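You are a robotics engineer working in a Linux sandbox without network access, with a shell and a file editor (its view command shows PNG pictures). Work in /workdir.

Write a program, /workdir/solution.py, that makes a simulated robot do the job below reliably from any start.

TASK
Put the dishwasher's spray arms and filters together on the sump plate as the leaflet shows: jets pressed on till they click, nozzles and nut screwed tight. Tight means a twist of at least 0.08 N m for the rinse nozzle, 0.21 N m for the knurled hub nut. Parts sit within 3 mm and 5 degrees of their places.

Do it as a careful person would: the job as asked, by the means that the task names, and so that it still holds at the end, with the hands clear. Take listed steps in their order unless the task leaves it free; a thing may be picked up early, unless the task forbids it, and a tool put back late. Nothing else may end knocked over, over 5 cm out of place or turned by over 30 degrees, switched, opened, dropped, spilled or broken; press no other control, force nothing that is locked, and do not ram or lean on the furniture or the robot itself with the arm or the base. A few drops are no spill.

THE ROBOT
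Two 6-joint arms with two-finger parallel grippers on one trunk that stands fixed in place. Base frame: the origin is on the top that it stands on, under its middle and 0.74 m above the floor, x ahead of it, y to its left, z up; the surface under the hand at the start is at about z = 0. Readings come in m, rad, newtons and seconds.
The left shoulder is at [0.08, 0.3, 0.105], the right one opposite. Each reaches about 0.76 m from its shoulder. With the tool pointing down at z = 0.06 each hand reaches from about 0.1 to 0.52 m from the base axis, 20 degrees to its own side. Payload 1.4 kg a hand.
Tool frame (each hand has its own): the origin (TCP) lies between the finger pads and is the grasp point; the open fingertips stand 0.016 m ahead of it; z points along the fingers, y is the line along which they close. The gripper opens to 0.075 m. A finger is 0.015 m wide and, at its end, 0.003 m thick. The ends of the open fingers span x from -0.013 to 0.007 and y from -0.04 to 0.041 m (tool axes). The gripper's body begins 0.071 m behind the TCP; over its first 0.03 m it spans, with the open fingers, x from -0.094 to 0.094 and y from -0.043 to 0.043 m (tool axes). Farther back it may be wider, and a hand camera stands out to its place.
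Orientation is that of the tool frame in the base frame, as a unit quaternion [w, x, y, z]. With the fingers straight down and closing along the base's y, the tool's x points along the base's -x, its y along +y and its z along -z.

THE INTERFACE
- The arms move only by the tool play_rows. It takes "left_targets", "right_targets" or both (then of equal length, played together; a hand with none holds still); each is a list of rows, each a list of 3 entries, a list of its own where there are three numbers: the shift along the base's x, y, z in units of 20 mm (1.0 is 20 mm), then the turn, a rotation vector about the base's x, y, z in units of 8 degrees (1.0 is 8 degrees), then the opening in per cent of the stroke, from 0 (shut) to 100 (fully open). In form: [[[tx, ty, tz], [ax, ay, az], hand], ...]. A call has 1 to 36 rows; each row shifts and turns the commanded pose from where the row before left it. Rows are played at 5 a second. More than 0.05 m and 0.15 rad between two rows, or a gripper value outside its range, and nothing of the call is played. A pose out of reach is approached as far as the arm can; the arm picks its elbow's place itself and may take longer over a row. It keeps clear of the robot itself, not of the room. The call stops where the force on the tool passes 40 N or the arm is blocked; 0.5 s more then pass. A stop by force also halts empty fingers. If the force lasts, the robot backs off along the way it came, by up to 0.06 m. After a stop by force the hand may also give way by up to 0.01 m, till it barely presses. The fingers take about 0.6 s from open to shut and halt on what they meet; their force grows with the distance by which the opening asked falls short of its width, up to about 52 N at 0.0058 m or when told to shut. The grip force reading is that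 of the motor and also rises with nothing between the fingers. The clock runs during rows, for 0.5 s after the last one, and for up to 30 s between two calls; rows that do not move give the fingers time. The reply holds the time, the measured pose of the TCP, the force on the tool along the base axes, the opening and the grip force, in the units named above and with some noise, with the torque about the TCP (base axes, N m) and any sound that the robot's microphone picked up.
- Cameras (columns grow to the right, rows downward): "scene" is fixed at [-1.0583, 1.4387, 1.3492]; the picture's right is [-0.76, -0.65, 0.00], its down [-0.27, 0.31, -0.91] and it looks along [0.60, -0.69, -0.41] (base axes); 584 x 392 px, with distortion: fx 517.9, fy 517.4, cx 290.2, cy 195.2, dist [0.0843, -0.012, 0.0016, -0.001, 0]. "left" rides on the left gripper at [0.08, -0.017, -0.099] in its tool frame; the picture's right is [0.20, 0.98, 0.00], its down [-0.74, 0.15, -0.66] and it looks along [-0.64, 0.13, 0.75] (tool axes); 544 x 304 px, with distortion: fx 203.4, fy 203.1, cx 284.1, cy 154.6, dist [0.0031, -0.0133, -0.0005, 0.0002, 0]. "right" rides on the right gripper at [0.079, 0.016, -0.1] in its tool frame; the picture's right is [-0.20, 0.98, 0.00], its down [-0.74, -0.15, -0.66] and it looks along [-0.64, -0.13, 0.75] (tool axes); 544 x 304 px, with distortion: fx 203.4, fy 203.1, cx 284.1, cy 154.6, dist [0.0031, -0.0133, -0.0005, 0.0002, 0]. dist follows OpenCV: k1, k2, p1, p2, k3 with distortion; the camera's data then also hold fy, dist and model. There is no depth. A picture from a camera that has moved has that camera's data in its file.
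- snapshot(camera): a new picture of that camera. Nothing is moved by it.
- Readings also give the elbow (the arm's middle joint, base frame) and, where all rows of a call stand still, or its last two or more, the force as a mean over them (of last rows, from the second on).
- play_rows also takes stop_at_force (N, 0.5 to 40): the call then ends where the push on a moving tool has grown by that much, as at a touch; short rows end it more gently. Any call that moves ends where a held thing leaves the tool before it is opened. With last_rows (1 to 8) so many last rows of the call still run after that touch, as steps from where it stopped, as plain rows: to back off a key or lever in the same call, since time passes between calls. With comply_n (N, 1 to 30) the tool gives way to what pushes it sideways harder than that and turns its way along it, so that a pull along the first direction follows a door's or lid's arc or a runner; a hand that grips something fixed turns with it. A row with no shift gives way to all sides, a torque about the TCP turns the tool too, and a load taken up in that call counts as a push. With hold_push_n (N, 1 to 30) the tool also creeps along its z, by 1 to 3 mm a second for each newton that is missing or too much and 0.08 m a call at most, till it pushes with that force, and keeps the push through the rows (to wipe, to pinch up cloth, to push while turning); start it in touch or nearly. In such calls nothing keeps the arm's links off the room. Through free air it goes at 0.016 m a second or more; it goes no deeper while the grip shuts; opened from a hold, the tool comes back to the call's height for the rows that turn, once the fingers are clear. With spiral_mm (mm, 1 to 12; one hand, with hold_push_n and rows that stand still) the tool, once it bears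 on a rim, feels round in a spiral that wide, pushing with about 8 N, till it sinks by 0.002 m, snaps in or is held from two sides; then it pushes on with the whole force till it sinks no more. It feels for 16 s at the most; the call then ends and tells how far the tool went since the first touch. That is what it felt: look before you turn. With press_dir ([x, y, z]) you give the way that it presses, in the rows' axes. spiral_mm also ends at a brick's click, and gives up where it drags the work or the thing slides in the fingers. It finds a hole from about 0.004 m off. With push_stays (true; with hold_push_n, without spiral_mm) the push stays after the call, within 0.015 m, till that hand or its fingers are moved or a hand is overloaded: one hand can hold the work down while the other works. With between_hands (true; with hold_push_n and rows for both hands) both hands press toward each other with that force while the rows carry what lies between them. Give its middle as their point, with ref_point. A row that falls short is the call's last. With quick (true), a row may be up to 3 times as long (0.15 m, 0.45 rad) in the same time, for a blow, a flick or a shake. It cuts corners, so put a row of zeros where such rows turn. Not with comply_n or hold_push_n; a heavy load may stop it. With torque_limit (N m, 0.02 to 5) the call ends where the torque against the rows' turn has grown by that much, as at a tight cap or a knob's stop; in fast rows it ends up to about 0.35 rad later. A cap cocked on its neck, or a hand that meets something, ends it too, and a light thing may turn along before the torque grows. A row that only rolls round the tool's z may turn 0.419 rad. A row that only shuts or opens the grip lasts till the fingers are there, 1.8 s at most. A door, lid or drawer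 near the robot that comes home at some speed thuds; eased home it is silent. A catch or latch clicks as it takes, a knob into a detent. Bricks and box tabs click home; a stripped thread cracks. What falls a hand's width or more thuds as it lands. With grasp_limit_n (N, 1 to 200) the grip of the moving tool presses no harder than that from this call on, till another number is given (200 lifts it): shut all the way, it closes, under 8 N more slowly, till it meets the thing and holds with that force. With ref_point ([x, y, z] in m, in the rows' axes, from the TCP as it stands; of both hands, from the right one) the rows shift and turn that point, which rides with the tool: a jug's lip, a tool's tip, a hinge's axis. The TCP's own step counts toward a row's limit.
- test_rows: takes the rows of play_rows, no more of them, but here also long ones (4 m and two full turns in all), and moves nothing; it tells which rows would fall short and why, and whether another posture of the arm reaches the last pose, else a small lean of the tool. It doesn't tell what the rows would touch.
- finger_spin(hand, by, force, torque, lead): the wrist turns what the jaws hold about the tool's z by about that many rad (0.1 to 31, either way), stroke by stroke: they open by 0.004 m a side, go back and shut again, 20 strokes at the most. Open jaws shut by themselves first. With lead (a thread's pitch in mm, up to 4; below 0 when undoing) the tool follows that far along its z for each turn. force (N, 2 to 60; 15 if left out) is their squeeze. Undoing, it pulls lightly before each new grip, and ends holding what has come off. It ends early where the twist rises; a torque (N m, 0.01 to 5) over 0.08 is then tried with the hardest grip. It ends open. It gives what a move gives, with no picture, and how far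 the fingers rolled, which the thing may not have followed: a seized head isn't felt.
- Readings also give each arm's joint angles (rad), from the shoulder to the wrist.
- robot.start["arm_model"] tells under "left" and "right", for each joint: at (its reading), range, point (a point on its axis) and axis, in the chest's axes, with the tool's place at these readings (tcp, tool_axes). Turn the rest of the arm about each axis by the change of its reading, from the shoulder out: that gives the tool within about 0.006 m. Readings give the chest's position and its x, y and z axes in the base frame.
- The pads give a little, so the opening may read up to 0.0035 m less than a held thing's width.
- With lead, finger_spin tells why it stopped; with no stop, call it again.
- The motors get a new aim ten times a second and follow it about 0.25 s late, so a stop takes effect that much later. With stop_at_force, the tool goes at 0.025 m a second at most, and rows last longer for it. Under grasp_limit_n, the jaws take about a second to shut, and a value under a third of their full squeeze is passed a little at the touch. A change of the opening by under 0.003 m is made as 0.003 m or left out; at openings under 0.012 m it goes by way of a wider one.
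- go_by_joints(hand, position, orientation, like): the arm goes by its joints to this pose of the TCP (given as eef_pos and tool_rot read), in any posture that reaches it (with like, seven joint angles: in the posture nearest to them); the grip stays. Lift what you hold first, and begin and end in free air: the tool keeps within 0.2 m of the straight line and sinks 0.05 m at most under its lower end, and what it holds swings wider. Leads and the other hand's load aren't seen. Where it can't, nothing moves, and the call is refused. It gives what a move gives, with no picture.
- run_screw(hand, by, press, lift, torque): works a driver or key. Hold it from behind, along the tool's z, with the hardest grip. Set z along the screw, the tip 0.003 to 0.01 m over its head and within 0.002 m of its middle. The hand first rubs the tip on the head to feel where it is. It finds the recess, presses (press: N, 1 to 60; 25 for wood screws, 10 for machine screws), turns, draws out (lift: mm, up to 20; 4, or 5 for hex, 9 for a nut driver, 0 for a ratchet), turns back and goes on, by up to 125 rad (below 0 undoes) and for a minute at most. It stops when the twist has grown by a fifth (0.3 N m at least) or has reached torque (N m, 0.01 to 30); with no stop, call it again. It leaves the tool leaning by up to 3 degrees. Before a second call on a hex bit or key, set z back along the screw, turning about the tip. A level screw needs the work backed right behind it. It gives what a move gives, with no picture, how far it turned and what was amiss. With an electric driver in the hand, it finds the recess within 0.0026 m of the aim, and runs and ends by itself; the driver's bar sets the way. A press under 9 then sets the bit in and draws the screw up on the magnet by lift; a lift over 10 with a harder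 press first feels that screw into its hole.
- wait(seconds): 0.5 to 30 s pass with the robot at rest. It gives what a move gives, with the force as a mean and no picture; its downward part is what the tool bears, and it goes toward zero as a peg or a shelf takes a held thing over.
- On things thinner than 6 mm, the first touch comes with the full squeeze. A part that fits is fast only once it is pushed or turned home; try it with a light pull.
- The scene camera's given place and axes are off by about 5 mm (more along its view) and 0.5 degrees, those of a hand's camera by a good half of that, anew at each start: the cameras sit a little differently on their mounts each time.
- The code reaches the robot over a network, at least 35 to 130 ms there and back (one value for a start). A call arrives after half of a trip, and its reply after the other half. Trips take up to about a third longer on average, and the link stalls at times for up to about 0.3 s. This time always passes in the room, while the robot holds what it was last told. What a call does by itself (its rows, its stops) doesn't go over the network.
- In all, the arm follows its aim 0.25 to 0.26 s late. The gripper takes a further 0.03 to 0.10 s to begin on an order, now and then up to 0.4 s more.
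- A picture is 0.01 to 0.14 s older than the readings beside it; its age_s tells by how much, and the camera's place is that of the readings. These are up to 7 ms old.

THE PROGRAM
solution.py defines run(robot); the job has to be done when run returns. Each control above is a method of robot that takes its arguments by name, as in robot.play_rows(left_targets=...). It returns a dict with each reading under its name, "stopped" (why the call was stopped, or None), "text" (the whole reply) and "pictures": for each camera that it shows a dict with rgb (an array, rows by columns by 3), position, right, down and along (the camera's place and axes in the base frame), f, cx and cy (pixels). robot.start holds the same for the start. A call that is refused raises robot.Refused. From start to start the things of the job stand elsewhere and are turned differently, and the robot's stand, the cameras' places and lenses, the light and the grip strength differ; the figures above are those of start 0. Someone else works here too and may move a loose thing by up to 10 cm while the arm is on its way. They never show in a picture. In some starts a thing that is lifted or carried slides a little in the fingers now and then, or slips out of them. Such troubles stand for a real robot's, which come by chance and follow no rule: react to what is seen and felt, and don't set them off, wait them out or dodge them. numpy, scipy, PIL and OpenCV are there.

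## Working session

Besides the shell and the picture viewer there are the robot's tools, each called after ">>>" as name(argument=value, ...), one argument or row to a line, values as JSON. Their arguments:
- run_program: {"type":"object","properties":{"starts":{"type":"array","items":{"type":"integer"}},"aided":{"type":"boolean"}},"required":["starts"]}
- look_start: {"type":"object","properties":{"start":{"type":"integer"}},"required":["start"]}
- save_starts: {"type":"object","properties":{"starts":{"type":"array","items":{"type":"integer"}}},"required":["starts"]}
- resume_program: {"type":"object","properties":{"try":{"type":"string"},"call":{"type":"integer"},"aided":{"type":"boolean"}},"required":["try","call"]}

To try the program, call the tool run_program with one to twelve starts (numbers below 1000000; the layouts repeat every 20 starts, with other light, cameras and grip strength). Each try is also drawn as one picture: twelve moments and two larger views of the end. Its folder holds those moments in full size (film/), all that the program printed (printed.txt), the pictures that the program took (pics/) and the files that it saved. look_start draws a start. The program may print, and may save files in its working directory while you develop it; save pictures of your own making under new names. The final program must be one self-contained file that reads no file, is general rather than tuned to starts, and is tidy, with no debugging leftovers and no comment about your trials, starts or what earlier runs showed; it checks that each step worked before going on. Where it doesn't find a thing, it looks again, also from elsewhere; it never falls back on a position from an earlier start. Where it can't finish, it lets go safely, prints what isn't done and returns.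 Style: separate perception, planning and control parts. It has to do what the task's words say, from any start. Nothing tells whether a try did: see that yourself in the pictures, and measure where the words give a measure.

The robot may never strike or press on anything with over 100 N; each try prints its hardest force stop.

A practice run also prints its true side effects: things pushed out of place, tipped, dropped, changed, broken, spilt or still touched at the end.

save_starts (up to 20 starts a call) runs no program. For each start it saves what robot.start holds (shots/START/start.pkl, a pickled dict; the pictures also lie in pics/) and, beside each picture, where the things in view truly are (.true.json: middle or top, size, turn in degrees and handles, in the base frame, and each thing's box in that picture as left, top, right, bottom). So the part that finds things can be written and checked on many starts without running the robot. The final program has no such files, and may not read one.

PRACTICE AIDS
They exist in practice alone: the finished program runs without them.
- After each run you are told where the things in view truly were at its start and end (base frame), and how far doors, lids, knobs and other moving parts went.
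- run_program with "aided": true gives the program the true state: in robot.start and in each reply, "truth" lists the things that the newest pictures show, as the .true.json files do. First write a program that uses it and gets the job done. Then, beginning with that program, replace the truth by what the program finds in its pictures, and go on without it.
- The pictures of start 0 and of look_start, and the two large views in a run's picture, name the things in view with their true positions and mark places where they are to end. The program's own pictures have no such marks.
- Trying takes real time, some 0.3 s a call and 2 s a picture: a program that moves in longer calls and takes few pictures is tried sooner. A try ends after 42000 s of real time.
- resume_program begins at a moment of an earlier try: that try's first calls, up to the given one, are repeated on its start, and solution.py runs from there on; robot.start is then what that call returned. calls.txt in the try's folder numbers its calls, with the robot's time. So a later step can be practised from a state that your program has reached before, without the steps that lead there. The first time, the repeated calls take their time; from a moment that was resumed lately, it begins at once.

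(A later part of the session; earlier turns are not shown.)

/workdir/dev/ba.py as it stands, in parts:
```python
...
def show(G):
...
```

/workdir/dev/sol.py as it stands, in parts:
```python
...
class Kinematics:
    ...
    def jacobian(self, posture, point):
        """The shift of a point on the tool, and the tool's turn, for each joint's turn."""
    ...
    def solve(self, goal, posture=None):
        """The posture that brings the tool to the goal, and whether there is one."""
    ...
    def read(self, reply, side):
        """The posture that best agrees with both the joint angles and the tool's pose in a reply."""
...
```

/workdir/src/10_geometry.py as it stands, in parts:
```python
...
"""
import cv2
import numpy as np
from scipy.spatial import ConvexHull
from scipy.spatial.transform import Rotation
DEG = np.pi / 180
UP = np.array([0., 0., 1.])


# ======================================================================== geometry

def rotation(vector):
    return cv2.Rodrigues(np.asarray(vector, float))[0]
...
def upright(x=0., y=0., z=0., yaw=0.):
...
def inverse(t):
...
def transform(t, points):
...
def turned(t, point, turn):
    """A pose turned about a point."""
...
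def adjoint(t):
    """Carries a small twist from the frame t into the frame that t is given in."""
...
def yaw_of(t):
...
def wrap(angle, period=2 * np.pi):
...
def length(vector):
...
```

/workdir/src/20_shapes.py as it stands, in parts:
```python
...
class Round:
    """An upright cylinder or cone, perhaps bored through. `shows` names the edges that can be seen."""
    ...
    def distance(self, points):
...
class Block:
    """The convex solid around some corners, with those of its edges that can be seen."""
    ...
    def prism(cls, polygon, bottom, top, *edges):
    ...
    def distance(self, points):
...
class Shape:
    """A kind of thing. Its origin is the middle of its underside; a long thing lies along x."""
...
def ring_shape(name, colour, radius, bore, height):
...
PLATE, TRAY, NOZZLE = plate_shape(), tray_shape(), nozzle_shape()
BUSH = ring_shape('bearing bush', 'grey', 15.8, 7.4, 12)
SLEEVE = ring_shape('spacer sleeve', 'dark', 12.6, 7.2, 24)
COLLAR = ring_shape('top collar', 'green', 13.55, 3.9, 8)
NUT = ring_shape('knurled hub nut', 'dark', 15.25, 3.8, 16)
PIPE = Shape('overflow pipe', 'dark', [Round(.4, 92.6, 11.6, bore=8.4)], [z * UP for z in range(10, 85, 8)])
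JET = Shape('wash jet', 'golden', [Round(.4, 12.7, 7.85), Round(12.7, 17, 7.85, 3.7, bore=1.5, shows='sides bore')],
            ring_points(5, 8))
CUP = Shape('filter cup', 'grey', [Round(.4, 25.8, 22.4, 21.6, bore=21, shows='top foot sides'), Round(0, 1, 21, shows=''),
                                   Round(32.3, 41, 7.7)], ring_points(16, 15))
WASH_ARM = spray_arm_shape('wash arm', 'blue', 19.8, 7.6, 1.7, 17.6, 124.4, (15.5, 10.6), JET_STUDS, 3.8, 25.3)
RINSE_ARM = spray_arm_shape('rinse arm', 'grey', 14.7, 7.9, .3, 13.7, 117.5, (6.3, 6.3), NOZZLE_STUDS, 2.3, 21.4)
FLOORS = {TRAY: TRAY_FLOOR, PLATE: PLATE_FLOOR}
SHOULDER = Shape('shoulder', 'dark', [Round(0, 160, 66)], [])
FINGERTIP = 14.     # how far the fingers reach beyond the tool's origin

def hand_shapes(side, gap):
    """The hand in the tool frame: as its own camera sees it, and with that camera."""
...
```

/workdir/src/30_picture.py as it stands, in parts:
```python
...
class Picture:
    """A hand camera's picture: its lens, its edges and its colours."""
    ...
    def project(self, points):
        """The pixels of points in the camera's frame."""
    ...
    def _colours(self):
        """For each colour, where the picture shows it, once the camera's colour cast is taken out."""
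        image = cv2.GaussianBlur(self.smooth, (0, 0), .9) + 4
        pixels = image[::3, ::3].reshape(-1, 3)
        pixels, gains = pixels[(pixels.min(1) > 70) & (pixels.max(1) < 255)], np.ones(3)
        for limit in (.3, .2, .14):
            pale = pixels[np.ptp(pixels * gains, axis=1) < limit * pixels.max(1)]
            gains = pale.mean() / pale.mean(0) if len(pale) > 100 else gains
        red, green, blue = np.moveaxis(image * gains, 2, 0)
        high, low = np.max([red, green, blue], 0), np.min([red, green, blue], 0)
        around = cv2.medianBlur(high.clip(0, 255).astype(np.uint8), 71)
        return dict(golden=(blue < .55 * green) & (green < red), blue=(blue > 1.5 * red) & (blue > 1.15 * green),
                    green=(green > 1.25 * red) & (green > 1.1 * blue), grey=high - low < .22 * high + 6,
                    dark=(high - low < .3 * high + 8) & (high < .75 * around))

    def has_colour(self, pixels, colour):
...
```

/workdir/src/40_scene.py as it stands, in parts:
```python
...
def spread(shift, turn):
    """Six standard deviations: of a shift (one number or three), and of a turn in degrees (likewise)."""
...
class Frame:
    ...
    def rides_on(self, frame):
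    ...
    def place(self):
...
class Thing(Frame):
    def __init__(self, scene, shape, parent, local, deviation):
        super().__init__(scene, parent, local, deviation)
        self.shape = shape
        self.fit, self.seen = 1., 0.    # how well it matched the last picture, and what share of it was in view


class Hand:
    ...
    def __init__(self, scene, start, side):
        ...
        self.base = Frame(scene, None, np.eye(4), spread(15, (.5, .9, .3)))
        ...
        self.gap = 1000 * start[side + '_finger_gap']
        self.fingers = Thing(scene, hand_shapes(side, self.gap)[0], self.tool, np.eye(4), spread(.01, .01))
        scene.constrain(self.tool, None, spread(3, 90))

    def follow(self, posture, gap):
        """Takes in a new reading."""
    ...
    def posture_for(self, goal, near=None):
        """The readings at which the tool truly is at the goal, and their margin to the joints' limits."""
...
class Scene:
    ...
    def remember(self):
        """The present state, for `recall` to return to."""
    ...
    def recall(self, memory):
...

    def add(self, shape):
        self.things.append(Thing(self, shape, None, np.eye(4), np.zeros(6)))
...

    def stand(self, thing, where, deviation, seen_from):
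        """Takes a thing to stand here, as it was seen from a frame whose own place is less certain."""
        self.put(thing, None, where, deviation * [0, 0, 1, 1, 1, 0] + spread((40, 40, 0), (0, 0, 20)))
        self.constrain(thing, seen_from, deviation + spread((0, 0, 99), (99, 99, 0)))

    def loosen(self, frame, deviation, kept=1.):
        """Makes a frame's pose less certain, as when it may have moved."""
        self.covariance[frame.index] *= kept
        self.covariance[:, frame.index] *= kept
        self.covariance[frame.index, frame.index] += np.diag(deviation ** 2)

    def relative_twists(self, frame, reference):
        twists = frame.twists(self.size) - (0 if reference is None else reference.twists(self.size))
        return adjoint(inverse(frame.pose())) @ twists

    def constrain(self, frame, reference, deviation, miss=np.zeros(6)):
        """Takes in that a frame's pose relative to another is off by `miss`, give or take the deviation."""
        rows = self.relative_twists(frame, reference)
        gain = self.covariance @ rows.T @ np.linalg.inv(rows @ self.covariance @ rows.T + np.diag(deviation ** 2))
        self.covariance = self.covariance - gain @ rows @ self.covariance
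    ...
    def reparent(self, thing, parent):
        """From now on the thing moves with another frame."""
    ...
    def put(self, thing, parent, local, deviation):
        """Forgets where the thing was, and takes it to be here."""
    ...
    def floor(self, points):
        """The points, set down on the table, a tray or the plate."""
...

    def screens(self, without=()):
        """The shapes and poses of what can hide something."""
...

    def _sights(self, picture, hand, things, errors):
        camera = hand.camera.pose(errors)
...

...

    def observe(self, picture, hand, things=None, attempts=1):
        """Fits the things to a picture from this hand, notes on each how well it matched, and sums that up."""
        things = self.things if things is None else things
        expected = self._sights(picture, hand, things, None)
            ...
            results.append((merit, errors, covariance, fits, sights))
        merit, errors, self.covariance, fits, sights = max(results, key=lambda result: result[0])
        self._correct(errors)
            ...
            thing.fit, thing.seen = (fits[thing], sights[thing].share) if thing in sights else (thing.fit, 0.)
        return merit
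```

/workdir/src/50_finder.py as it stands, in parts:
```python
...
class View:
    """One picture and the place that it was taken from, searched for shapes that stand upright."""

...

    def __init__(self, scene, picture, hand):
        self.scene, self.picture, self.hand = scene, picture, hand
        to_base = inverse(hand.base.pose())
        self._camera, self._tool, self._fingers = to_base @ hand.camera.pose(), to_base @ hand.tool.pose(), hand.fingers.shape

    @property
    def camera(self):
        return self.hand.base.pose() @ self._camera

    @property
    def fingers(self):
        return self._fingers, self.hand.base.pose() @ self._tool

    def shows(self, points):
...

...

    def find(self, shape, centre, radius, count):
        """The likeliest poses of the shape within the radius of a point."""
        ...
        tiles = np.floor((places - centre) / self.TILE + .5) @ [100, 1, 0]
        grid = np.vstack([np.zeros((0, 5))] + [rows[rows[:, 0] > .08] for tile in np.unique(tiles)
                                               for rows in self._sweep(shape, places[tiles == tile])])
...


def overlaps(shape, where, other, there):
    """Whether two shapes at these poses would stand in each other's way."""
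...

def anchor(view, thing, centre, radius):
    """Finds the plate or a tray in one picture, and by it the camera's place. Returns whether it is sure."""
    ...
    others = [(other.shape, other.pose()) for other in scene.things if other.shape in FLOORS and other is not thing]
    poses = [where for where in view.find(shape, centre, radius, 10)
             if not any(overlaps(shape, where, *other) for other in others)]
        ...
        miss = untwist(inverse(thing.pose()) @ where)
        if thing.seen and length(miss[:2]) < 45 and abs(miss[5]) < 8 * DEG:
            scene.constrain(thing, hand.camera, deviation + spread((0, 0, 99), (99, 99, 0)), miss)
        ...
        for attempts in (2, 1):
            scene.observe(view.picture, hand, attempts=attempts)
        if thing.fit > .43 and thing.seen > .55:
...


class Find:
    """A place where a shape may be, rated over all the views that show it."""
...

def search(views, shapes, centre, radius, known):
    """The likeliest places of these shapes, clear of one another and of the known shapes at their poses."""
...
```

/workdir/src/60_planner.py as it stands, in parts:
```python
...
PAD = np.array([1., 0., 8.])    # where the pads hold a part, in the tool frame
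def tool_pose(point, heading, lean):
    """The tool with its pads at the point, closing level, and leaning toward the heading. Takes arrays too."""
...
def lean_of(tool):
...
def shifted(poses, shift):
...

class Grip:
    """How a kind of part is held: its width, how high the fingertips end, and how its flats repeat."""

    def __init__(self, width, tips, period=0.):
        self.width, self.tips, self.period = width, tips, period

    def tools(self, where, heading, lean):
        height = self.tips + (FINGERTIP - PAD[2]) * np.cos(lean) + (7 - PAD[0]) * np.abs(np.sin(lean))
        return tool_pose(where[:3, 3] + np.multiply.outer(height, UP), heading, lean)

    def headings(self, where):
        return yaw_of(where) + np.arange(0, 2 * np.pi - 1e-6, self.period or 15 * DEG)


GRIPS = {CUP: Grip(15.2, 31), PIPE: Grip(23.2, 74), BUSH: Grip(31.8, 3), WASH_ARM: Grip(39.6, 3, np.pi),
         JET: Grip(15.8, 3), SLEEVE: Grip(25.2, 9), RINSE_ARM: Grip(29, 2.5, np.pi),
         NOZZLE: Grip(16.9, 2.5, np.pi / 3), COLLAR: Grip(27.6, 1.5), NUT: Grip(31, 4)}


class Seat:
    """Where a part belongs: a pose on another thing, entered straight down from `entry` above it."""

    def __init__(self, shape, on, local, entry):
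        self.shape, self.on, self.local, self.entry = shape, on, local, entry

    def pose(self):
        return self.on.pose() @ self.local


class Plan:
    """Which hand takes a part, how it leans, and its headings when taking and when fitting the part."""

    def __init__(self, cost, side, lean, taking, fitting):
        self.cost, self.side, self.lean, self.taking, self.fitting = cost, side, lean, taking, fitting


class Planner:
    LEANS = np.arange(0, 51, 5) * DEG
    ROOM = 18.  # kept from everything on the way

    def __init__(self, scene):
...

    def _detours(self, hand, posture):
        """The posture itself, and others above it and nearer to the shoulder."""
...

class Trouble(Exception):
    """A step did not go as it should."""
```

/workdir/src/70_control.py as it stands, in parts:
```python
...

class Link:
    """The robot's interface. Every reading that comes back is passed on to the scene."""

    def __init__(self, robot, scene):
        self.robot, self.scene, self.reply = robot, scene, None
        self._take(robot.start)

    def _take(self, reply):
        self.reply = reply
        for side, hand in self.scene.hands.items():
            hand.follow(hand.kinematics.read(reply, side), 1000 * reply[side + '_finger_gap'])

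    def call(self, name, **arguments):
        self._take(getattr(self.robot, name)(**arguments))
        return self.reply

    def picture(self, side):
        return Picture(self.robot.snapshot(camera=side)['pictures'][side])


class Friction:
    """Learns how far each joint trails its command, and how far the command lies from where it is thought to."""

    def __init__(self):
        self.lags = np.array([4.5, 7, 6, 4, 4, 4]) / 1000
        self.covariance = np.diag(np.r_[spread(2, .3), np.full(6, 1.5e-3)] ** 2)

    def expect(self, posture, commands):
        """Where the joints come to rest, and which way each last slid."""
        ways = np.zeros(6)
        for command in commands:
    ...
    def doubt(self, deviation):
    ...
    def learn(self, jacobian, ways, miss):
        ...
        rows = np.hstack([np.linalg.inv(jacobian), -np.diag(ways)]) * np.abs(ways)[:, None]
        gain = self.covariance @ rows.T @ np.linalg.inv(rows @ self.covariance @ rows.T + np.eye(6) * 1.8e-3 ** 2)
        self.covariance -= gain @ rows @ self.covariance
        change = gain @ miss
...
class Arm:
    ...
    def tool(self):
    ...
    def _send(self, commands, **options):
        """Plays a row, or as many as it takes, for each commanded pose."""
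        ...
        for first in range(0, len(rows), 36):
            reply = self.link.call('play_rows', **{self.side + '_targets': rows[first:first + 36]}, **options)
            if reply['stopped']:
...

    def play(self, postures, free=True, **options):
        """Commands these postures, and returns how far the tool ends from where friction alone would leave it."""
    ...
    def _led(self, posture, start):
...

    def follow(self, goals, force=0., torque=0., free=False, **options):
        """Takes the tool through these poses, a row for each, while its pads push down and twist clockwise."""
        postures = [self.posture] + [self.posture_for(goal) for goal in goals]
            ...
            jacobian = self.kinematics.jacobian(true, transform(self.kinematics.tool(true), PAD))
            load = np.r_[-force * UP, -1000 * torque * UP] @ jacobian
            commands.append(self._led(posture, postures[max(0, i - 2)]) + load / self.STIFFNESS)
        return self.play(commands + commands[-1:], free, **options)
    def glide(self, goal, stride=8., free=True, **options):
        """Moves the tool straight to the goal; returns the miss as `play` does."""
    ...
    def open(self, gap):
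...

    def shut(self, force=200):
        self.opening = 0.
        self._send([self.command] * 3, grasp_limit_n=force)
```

```bash
cd /workdir; python3 - <<'E'
import re
def sub(p,a,b,cnt=1):
    s=open(p).read(); assert a in s,(p,a); open(p,'w').write(s.replace(a,b) if cnt==0 else s.replace(a,b,cnt))
def between(p,a,b,new):
    s=open(p).read(); i=s.index(a); j=s.index(b,i) if b else len(s); open(p,'w').write(s[:i]+new+s[j:])
p='src/10_geometry.py'
sub(p,"import cv2\nimport numpy as np\n","from itertools import islice\n\nimport cv2\nimport numpy as np\nfrom scipy.optimize import linear_sum_assignment\n")
sub(p,"UP = np.array([0., 0., 1.])\n",'''UP = np.array([0., 0., 1.])


class Trouble(Exception):
    """A step did not go as it should."""
''')
p='src/20_shapes.py'
sub(p,"BUSH = ring_shape('bearing bush', 'grey'","BUSH = ring_shape('bearing bush', 'white'")
sub(p,"SHOULDER = Shape('shoulder', 'dark', [Round(0, 160, 66)], [])\n",'''
# Room that the hands keep out of. The leaflet's is given from the middle between the two trays.
SHOULDER = Shape('shoulder', None, [Round(0, 160, 66)], [])
LEAFLET = Shape('leaflet', None, [Block([(x, y, z) for x, z in ((146, 0), (258, 280), (330, 0)) for y in (-212, 212)])], [])
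UNSEEN = Shape('what is not yet seen', None, [Block.prism([(x, y) for x in (170, 600) for y in (-half, half)], 0, top)
                                              for half, top in ((700, 98), (230, 142))], [])

''')
p='src/30_picture.py'
sub(p,'''        return dict(golden=(blue < .55 * green) & (green < red), blue=(blue > 1.5 * red) & (blue > 1.15 * green),
                    green=(green > 1.25 * red) & (green > 1.1 * blue), grey=high - low < .22 * high + 6,
''','''        grey = high - low < .22 * high + 6
        return dict(golden=(blue < .55 * green) & (green < red), blue=(blue > 1.5 * red) & (blue > 1.15 * green),
                    green=(green > 1.25 * red) & (green > 1.1 * blue), grey=grey, white=grey & (high > .75 * around),
''')
p='src/40_scene.py'
between(p,'    def add(self, shape):','    def relative_twists','''    def stand(self, thing, where, deviation, seen_from):
        """Takes a thing to stand here, as it was seen from a frame whose own place is less certain."""
        self.put(thing, None, where, deviation * [0, 0, 1, 1, 1, 0] + spread((40, 40, 0), (0, 0, 20)))
        self.constrain(thing, seen_from, deviation + spread((0, 0, 99), (99, 99, 0)))
        if thing not in self.things:
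            self.things.append(thing)

    def lose(self, thing):
        """The thing is not where it was thought to be; that place is kept as the first to search."""
        self.reparent(thing, None)
        self.things.remove(thing)

    def loosen(self, frame, deviation, kept=1., axes=np.eye(4)):
        """Makes a frame's pose less certain, as when it may have moved along and about these axes of its own."""
        self.covariance[frame.index] *= kept
        self.covariance[:, frame.index] *= kept
        self.covariance[frame.index, frame.index] += (adjoint(axes) * deviation) @ (adjoint(axes) * deviation).T

''')
sub(p,"    def __init__(self, scene, shape, parent, local, deviation):\n        super().__init__(scene, parent, local, deviation)","    def __init__(self, scene, shape, parent=None):\n        super().__init__(scene, parent, np.eye(4), spread(.01, .01))")
sub(p,"Thing(scene, hand_shapes(side, self.gap)[0], self.tool, np.eye(4), spread(.01, .01))","Thing(scene, hand_shapes(side, self.gap)[0], self.tool)")
between(p,'    def screens(self, without','    def _sights','')
sub(p,"things = self.things if things is None else things","things = self.things + [hand.fingers]")
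sub(p,"def observe(self, picture, hand, things=None, attempts=1):","def observe(self, picture, hand, attempts=1):")
sub(p,'notes on each how well it matched, and sums that up."""','and notes on each how well it matched."""')
sub(p,"        merit, errors, self.covariance, fits, sights = max","        _, errors, self.covariance, fits, sights = max")
sub(p,"        return merit\n",'''
    def reconsider(self, picture, hand, thing, deviation, axes=np.eye(4)):
        """Takes a thing to have moved within the deviation, if it then matches the picture clearly better."""
        before, fit = self.remember(), thing.fit
        self.loosen(thing, deviation, axes=axes)
        self.observe(picture, hand, attempts=3)
        if thing.fit < max(fit + .07, .22):
            self.recall(before)
''')
p='src/50_finder.py'
sub(p,'''    """One picture and the place that it was taken from, searched for shapes that stand upright."""''','''    """A picture of what lies within the radius of a point, searched for shapes that stand upright."""''')
sub(p,'''    def __init__(self, scene, picture, hand):
        self.scene, self.picture, self.hand = scene, picture, hand
        to_base = inverse(hand.base.pose())
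        self._camera, self._tool, self._fingers = to_base @ hand.camera.pose(), to_base @ hand.tool.pose(), hand.fingers.shape
''','''    def __init__(self, picture, hand, centre, radius):
        self.scene, self.picture, self.hand, self.centre, self.radius = hand.scene, picture, hand, centre, radius
        self._camera, self._tool = (inverse(hand.base.pose()) @ frame.pose() for frame in (hand.camera, hand.tool))
        self._fingers = hand.fingers.shape
''')
between(p,'    def find(self, shape, centre, radius, count):','        grid = np.vstack([np.zeros((0, 5))]','''    def find(self, shape, count):
        """The likeliest poses of the shape."""
        steps = np.arange(-self.radius, self.radius + 1, 7. if shape.reach > 50 else 2.)
        places = np.stack(np.meshgrid(steps, steps, 0), -1).reshape(-1, 3)
        places = self.scene.floor(self.centre + places[length(places) <= self.radius]) * [1, 1, shape not in FLOORS]
        places = places[self.shows(places + shape.height / 2 * UP)]
        if shape.colour != 'grey':
            spots = transform(inverse(self.camera), places[:, None] + shape.patch[::2] * [shape.reach < 50, 1, 1])
            places = places[self.picture.has_colour(self.picture.project(spots), shape.colour).mean(1) > .3]
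        tiles = np.floor((places - self.centre) / self.TILE + .5) @ [100, 1, 0]
''')
sub(p,"def anchor(view, thing, centre, radius):","def anchor(view, thing):")
sub(p,"view.find(shape, centre, radius, 10)","view.find(shape, 10)")
sub(p,"if thing.seen and length(miss[:2]) < 45","if thing in scene.things and length(miss[:2]) < 45")
sub(p,"scene.observe(view.picture, hand, attempts=attempts)","scene.observe(view.picture, hand, attempts)")
between(p,'def search(views',None,'''def search(views, shapes, known):
    """The places where these shapes may be, clear of the known ones: for each, the best find of each shape."""
    finds = []
    for shape in dict.fromkeys(shapes):
        poses = []
        for where in (where for view in views for where in view.find(shape, shapes.count(shape) + 5)):
            again = any(length(where[:3, 3] - there[:3, 3]) < 6 and
                        abs(wrap(yaw_of(where) - yaw_of(there), shape.period or 1e-3)) * shape.reach < 6 for there in poses)
            if not again and not any(overlaps(shape, where, *other) for other in known):
                poses.append(where)
        finds += [Find(shape, where, views, known) for where in poses]
    places = {}
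    for find in sorted(finds, key=lambda find: -find.rating):
        best = next((best for best in places if overlaps(find.shape, find.pose, best.shape, best.pose)), find)
        places.setdefault(best, {}).setdefault(find.shape, find)
    return list(places.values())


def identify(scene, views, things):
    """Enters into the scene those of the missing things that the views show."""
    known = [(thing.shape, thing.pose()) for thing in scene.things if thing.shape is not TRAY]
    places = search(views, [thing.shape for thing in things], known)
    ratings = np.array([[place[thing.shape].rating if thing.shape in place else 0 for place in places]
                        for thing in things])
    for row, column in zip(*linear_sum_assignment(ratings, maximize=True)):
        if ratings[row, column] > .24:
            find = places[column][things[row].shape]
            deviation = spread((2.5, 2.5, .3), (.1, .1, min(15, 200 / find.shape.reach) * bool(find.shape.period)))
            scene.stand(things[row], find.pose, deviation + 1e-4, find.hand.base)
''')
p='src/60_planner.py'
between(p,'class Grip:','    def _detours','''class Grip:
    """How a kind of part is held: its width, how high the fingertips end, and how its flats repeat."""

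    def __init__(self, width, tips, period=0.):
        self.width, self.tips, self.period, self.opening = width, tips, period, width + 13

    def tools(self, where, heading, lean):
        height = self.tips + (FINGERTIP - PAD[2]) * np.cos(lean) + (7 - PAD[0]) * np.abs(np.sin(lean))
        return where @ tool_pose(np.multiply.outer(height, UP), heading - yaw_of(where), lean)

    def headings(self, where):
        return yaw_of(where) + np.arange(0, 2 * np.pi - 1e-6, self.period or 15 * DEG)


GRIPS = {CUP: Grip(15.2, 31), PIPE: Grip(23.2, 74), BUSH: Grip(31.8, 3), WASH_ARM: Grip(39.6, 3, np.pi),
         JET: Grip(15.8, 3), SLEEVE: Grip(25.2, 9), RINSE_ARM: Grip(29, 2.5, np.pi),
         NOZZLE: Grip(16.9, 2.5, np.pi / 3), COLLAR: Grip(27.6, 1.5), NUT: Grip(31, 4)}


class Thread:
    """How a part is screwed on. The twists, in newton metres, leave room for the joints' friction."""

    SWING = 60 * DEG    # each stroke turns the hand from so far one way to so far the other

    def __init__(self, turns, push, snug, tight, step):
        self.turn, self.push, self.snug, self.tight, self.step = turns * 2 * np.pi, push, snug, tight, step


THREADS = {NOZZLE: Thread(3, push=1, snug=.12, tight=.22, step=3 * DEG),
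           NUT: Thread(6, push=3, snug=.15, tight=.38, step=1.5 * DEG)}


class Seat:
    """Where a part belongs: a pose on another thing.

    The part enters straight down from `entry` above it, and comes to `rest` above it until it is fastened.
    The hand takes it down to `low`.
    """

    def __init__(self, shape, on, local, entry, rest=0., low=-3.):
        self.shape, self.on, self.local, self.entry, self.rest, self.low = shape, on, local, entry, rest, low
        self.swing = Thread.SWING * (shape in THREADS)
        self.part, self.done = None, False

    def pose(self):
        return self.on.pose() @ self.local


class Plan:
    """Which hand takes a part, how it leans, and its headings when taking and when fitting the part."""

    def __init__(self, cost, part, side, lean, taking, fitting):
        self.cost, self.part, self.side, self.lean, self.taking, self.fitting = cost, part, side, lean, taking, fitting


class Planner:
    LEANS = np.arange(0, 51, 5) * DEG
    ROOM = 18.  # kept from everything on the way
    SIGHTLINE = rotation([0, -25 * DEG, 0]) @ UP    # in the tool frame; the camera sees past the fingers this way

    def __init__(self, scene):
        self.scene, self.keep_out = scene, (UNSEEN, np.eye(4))

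    def clearance(self, hand, tools, gap, ignoring=(), loaded=False):
        """How near the hand, and what it holds if loaded, comes to anything at each of these poses."""
        shape = hand_shapes(hand.side, gap)[1]
        load = [thing for thing in self.scene.things if thing.rides_on(hand.tool)]
        bodies = [(shape, tools)] + [(thing.shape, tools @ thing.local) for thing in load if loaded]
        obstacles = [self.keep_out] + [(thing.shape, thing.pose()) for thing in self.scene.things
                                       if thing not in load and thing not in ignoring]
        obstacles += [(hand_shapes(other.side, other.gap)[1], other.tool.pose())
                      for other in self.scene.hands.values() if other is not hand and loaded]
        obstacles += [(SHOULDER, upright(*other.kinematics.base[:2])) for other in self.scene.hands.values()]
        result = np.full(len(tools), 60.)
        for body, poses in bodies:
            points = body.points @ np.swapaxes(poses[:, :3, :3], 1, 2) + poses[:, None, :3, 3]
            result = np.minimum(result, points[..., 2].min(1))
            low, high = points.min(1), points.max(1)
            for obstacle, where in obstacles:
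                others = transform(where, obstacle.points)
                near = np.all((others.min(0) < high + 25) & (others.max(0) > low - 25), axis=1)
                if near.any():
                    inward = obstacle.distance(transform(inverse(where), points[near])).min(1)
                    outward = body.distance((others - poses[near, None, :3, 3]) @ poses[near, :3, :3]).min(1)
                    result[near] = np.min([result[near], inward, outward], axis=0)
        return result

    def _costs(self, hand, tools, rises, gap, ignoring=(), least_room=.5):
        """What speaks against each tool pose, which must also be reached when risen by each of the rises."""
        postures, margins = hand.posture_for(np.array([shifted(tools, rise * UP) for rise in rises]))
        margins, costs = margins.min(0), np.full(len(tools), np.inf)
        reach = length(tools[:, :2, 3] - hand.kinematics.base[:2])
        able = (margins > 2 * DEG) & (reach > 140)
        if able.any():
            room = self.clearance(hand, shifted(tools[able], rises[0] * UP), gap, ignoring)
            costs[able] = (np.where(room > least_room, 3 / room.clip(.5, 10), np.inf) + 6 * DEG / margins[able].clip(0, .3)
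                           + .5 * postures[0, able, 5] ** 2 + (reach[able] / 400) ** 2)
        return costs + (lean_of(tools) / (28 * DEG)) ** 2

    def _best_headings(self, hand, part, where, headings, rises, swing):
        """For each lean, the cost of holding the part at this pose with the best of the headings, and that heading."""
        grip = GRIPS[part.shape]
        heading, lean = (each.ravel() for each in np.meshgrid(headings, self.LEANS))
        costs = np.mean([self._costs(hand, grip.tools(where, heading + turn, lean), rises, grip.opening, [part])
                         for turn in {-swing, 0, swing}], axis=0).reshape(len(self.LEANS), -1)
        return costs.min(1), headings[costs.argmin(1)]

    def plans(self, parts, seat):
        """The ways to bring one of these parts to the seat, best first."""
        grip, plans = GRIPS[seat.shape], []
        headings = (Grip(0, 0) if seat.swing else grip).headings(seat.pose())
        for side, hand in self.scene.hands.items():
            fitting_costs, fittings = self._best_headings(hand, seat.part or parts[0], seat.pose(), headings,
                                                          (max(seat.low, 0), seat.entry + 12), seat.swing)
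            for part in parts if np.isfinite(fitting_costs).any() else ():
                costs, takings = (0, fittings + seat.swing) if part is seat.part else self._best_headings(
                    hand, part, part.pose(), grip.headings(part.pose()), (0, 30), 0)
                plans += [Plan(cost, part, side, *rest)
                          for cost, *rest in zip(costs + fitting_costs, self.LEANS, takings, fittings) if np.isfinite(cost)]
        return sorted(plans, key=lambda plan: plan.cost)

    def nudges(self, seats, axis, angle):
        """The ways to turn a spray arm about its axis with the fingers around the part on one of these seats."""
        plans = []
        for seat, (side, hand) in ((seat, each) for seat in seats for each in self.scene.hands.items()):
            grip, riders = GRIPS[seat.shape], [thing for thing in self.scene.things if thing.rides_on(seat.on)]
            along = yaw_of(seat.pose()) + np.array([-25, 0, 25, 155, 180, 205]) * DEG
            heading, lean = (each.ravel() for each in np.meshgrid(along, self.LEANS))
            tools = grip.tools(seat.pose(), heading, lean)
            costs = (self._costs(hand, tools, (0, 30), grip.opening, [seat.part])
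                     + self._costs(hand, turned(tools, axis, angle * UP), (0, 30), grip.opening, riders))
            plans += [Plan(cost, seat.part, side, *rest) for cost, *rest in zip(costs, lean, heading, heading + angle)
                      if np.isfinite(cost)]
        return sorted(plans, key=lambda plan: plan.cost)

    def views(self, hand, point):
        """Tool poses from which the camera looks down on the point, each from another side."""
        heading, lean, height = (each.ravel() for each in np.meshgrid(
            np.arange(24) * 15 * DEG, np.arange(0, 31, 10) * DEG, point[2] + np.array([135, 180])))
        tools = tool_pose(np.multiply.outer(height, UP), heading, lean)
        eyes, rays = (tools @ hand.camera.local)[:, :3, 3], tools[:, :3, :3] @ self.SIGHTLINE
        tools = shifted(tools, point - eyes - rays * ((point[2] - eyes[:, 2]) / rays[:, 2])[:, None])
        costs = self._costs(hand, tools, (0,), hand.gap, least_room=self.ROOM) + (height < point[2] + 150) * .3
        while np.isfinite(costs).any():
            best = costs.argmin()
            yield tools[best]
            costs += 3 * np.exp(-(wrap(heading - heading[best]) / (35 * DEG)) ** 2)
            costs[best] = np.inf

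''')
between(p,'\n\nclass Trouble',None,'')
p='src/70_control.py'
between(p,'class Link:','class Friction','''class Link:
    """The robot's interface. Every reading that comes back is passed on to the scene."""

    def __init__(self, robot, scene):
        self.robot, self.scene, self.reply, self.clicks = robot, scene, None, 0
        self._take(robot.start)

    def _take(self, reply):
        self.reply = reply
        self.clicks += 'heard: snap' in reply['text']
        for side, hand in self.scene.hands.items():
            hand.follow(hand.kinematics.read(reply, side), 1000 * reply[side + '_finger_gap'])

    def play(self, side, rows, **options):
        """Plays rows on one arm, and returns why they were cut short, if they were."""
        try:
            self._take(self.robot.play_rows(**{side + '_targets': rows}, **options))
        except self.robot.Refused as refusal:
            return 'was refused: %s' % refusal
        return self.reply['stopped']

    def picture(self, side):
        return Picture(self.robot.snapshot(camera=side)['pictures'][side])


class Snug(Trouble):
    """A turn ended early because the twist against it rose."""


''')
between(p,"        gain = self.covariance @ rows.T @ np.linalg.inv(rows @ self.covariance @ rows.T + np.eye(6) * 1.8e-3 ** 2)","        self.covariance -= gain","""        expected = rows @ self.covariance @ rows.T + np.eye(6) * 1.8e-3 ** 2
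        surprise = max(1, (miss * np.abs(ways)) @ np.linalg.solve(expected, miss * np.abs(ways)) / 16)
        gain = self.covariance @ rows.T @ np.linalg.inv(expected) / surprise
""")
between(p,"            reply = self.link.call('play_rows'","    def play(self, postures","""            stop = self.link.play(self.side, rows[first:first + 36], **options)
            if stop:
                self.command = self.kinematics.tool(self.posture)
                self.friction.doubt(spread(3, .5))
                raise (Snug if 'torque grew' in stop else Trouble)('the %s arm %s' % (self.side, stop))

""")
sub(p,'''    @property
    def force(self):
        return np.array(self.link.reply[self.side + '_wrist_force'])

    @property
    def torque(self):
        return np.array(self.link.reply[self.side + '_torque'])
''','''    @property
    def twist(self):
        """The torque against turning clockwise about the upright axis, in newton metres."""
        return self.link.reply[self.side + '_torque'][2]
''')
sub(p,'''    def follow(self, goals, force=0., torque=0., free=False, **options):
        """Takes the tool through these poses, a row for each, while its pads push down and twist clockwise."""''','''    def follow(self, goals, force=0., free=False, **options):
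        """Takes the tool through these poses, a row for each, while its pads push down with the force."""''')
sub(p,"            load = np.r_[-force * UP, -1000 * torque * UP] @ jacobian\n            commands.append(self._led(posture, postures[max(0, i - 2)]) + load / self.STIFFNESS)","            commands.append(self._led(posture, postures[max(0, i - 2)]) - force * jacobian[2] / self.STIFFNESS)")
sub(p,'''    def shut(self, force=200):
        self.opening = 0.
        self._send([self.command] * 3, grasp_limit_n=force)''','''    def shut(self):
        self.opening = 0.
        self._send([self.command] * 3)

    def relax(self):
        """Stops pressing on whatever the tool touches."""
        self.glide(self.tool, free=False)

    def lift(self, height):
        """Rises straight up by the height, or by as much of it as the arm can reach."""
        goals = np.array([shifted(self.tool, share * height * UP) for share in (1, .8, .6, .4, .2, 0)])
        margins = self.hand.posture_for(goals, np.tile(self.posture, (len(goals), 1)))[1]
        self.glide(goals[np.argmax(margins > DEG / 2)], 12., free=False)''')
E
grep -rh "stopped\|body\|reach" runs/*/calls.txt | cut -c1-250 | sed 's/[0-9]\+/N/g' | sort | uniq -c | sort -rn | head -20; python3 - <<'E'
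import pickle,glob,re,collections
C=collections.Counter()
for f in glob.glob('/workdir/runs/01*/log.pkl'):
    for n,k,r in pickle.load(open(f,'rb'))[1:]:
        known=('t:','left_','right_','chest','head','left joints','right joints')
        for l in r.get('text','').split('\n'):
            if not l.startswith(known): C[(re.sub(r'[\d.]+','N',l)[:260],re.sub(r'[\d.]+','N',str(r.get('stopped')))[:200])]+=1
for k,v in C.most_common(20): print(v,k)
E
```

```text
282 ('taken', 'None')
9 ("left hand out of reach, approached as far as the arm can: row N (row N: the arm would meet the robot's body; short by N m and N rad)", 'None')
9 ('left hand would fall short: row N, N, N, N, N, N, N, N, N, N, N, N, N, N, N, N, N, N, N, N, N, N, N, N, N, N, N (row N: joint N at its end (N is at the shoulder); short by N m and N rad; no clear posture reaches the last pose from here)', 'None')
7 ('stopped in row N (right hand): the torque grew by the amount asked; the commanded pose is now the measured one', 'stopped in row N (right hand): the torque grew by the amount asked; the commanded pose is now the measured one')
5 ('heard: snap', 'None')
3 ("left hand would fall short: row N, N, N (row N: the arm would meet the robot's body; short by N m and N rad; no clear posture reaches the last pose from here; it does with the tool turned by [N, N, N] rad about the base axes)", 'None')
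3 ("left hand would fall short: row N (row N: the arm would meet the robot's body; short by N m and N rad; no clear posture reaches the last pose from here)", 'None')
3 ('heard: thud', 'None')
2 ("left hand would fall short: row N, N, N, N, N, N, N, N, N, N, N, N (row N: the arm would meet the robot's body; short by N m and N rad; no clear posture reaches the last pose from here)", 'None')
2 ("left hand would fall short: row N, N, N, N, N (row N: the arm would meet the robot's body; short by N m and N rad; no clear posture reaches the last pose from here)", 'None')
2 ('left hand would fall short: row N, N, N, N, N, N, N, N, N, N, N, N, N, N, N, N (row N: joint N at its end (N is at the shoulder); short by N m and N rad; no clear posture reaches the last pose from here)', 'None')
2 ("left hand would fall short: row N, N, N (row N: the arm would meet the robot's body; short by N m and N rad; no clear posture reaches the last pose from here; it does with the tool turned by [N, N, -N] rad about the base axes)", 'None')
2 ('left hand would fall short: row N, N, N, N, N, N (row N: joint N at its end (N is at the shoulder); short by N m and N rad; no clear posture reaches the last pose from here)', 'None')
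2 ('left hand would fall short: row N, N, N, N, N, N, N, N, N, N, N, N, N, N, N, N (row N: joint N, N at its end (N is at the shoulder); short by N m and N rad; no clear posture reaches the last pose from here)', 'None')
2 ('every row is in reach', 'None')
1 ("left hand would fall short: row N, N, N, N, N, N, N, N, N (row N: the arm would meet the robot's body; short by N m and N rad; no clear posture reaches the last pose from here)", 'None')
1 ("left hand would fall short: row N, N, N, N, N, N, N, N, N, N, N, N, N (row N: the arm would meet the robot's body; short by N m and N rad; no clear posture reaches the last pose from here)", 'None')
1 ("left hand would fall short: row N, N (row N: the arm would meet the robot's body; short by N m and N rad; no clear posture reaches the last pose from here; it does with the tool turned by [-N, N, N] rad about the base axes)", 'None')
1 ("left hand would fall short: row N, N, N, N (row N: the arm would meet the robot's body; short by N m and N rad; no clear posture reaches the last pose from here; it does with the tool turned by [-N, N, N] rad about the base axes)", 'None')
1 ("left hand would fall short: row N, N, N (row N: the arm would meet the robot's body; short by N m and N rad; no clear posture reaches the last pose from here; it does with the tool turned by [-N, N, N] rad about the base axes)", 'None')
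```

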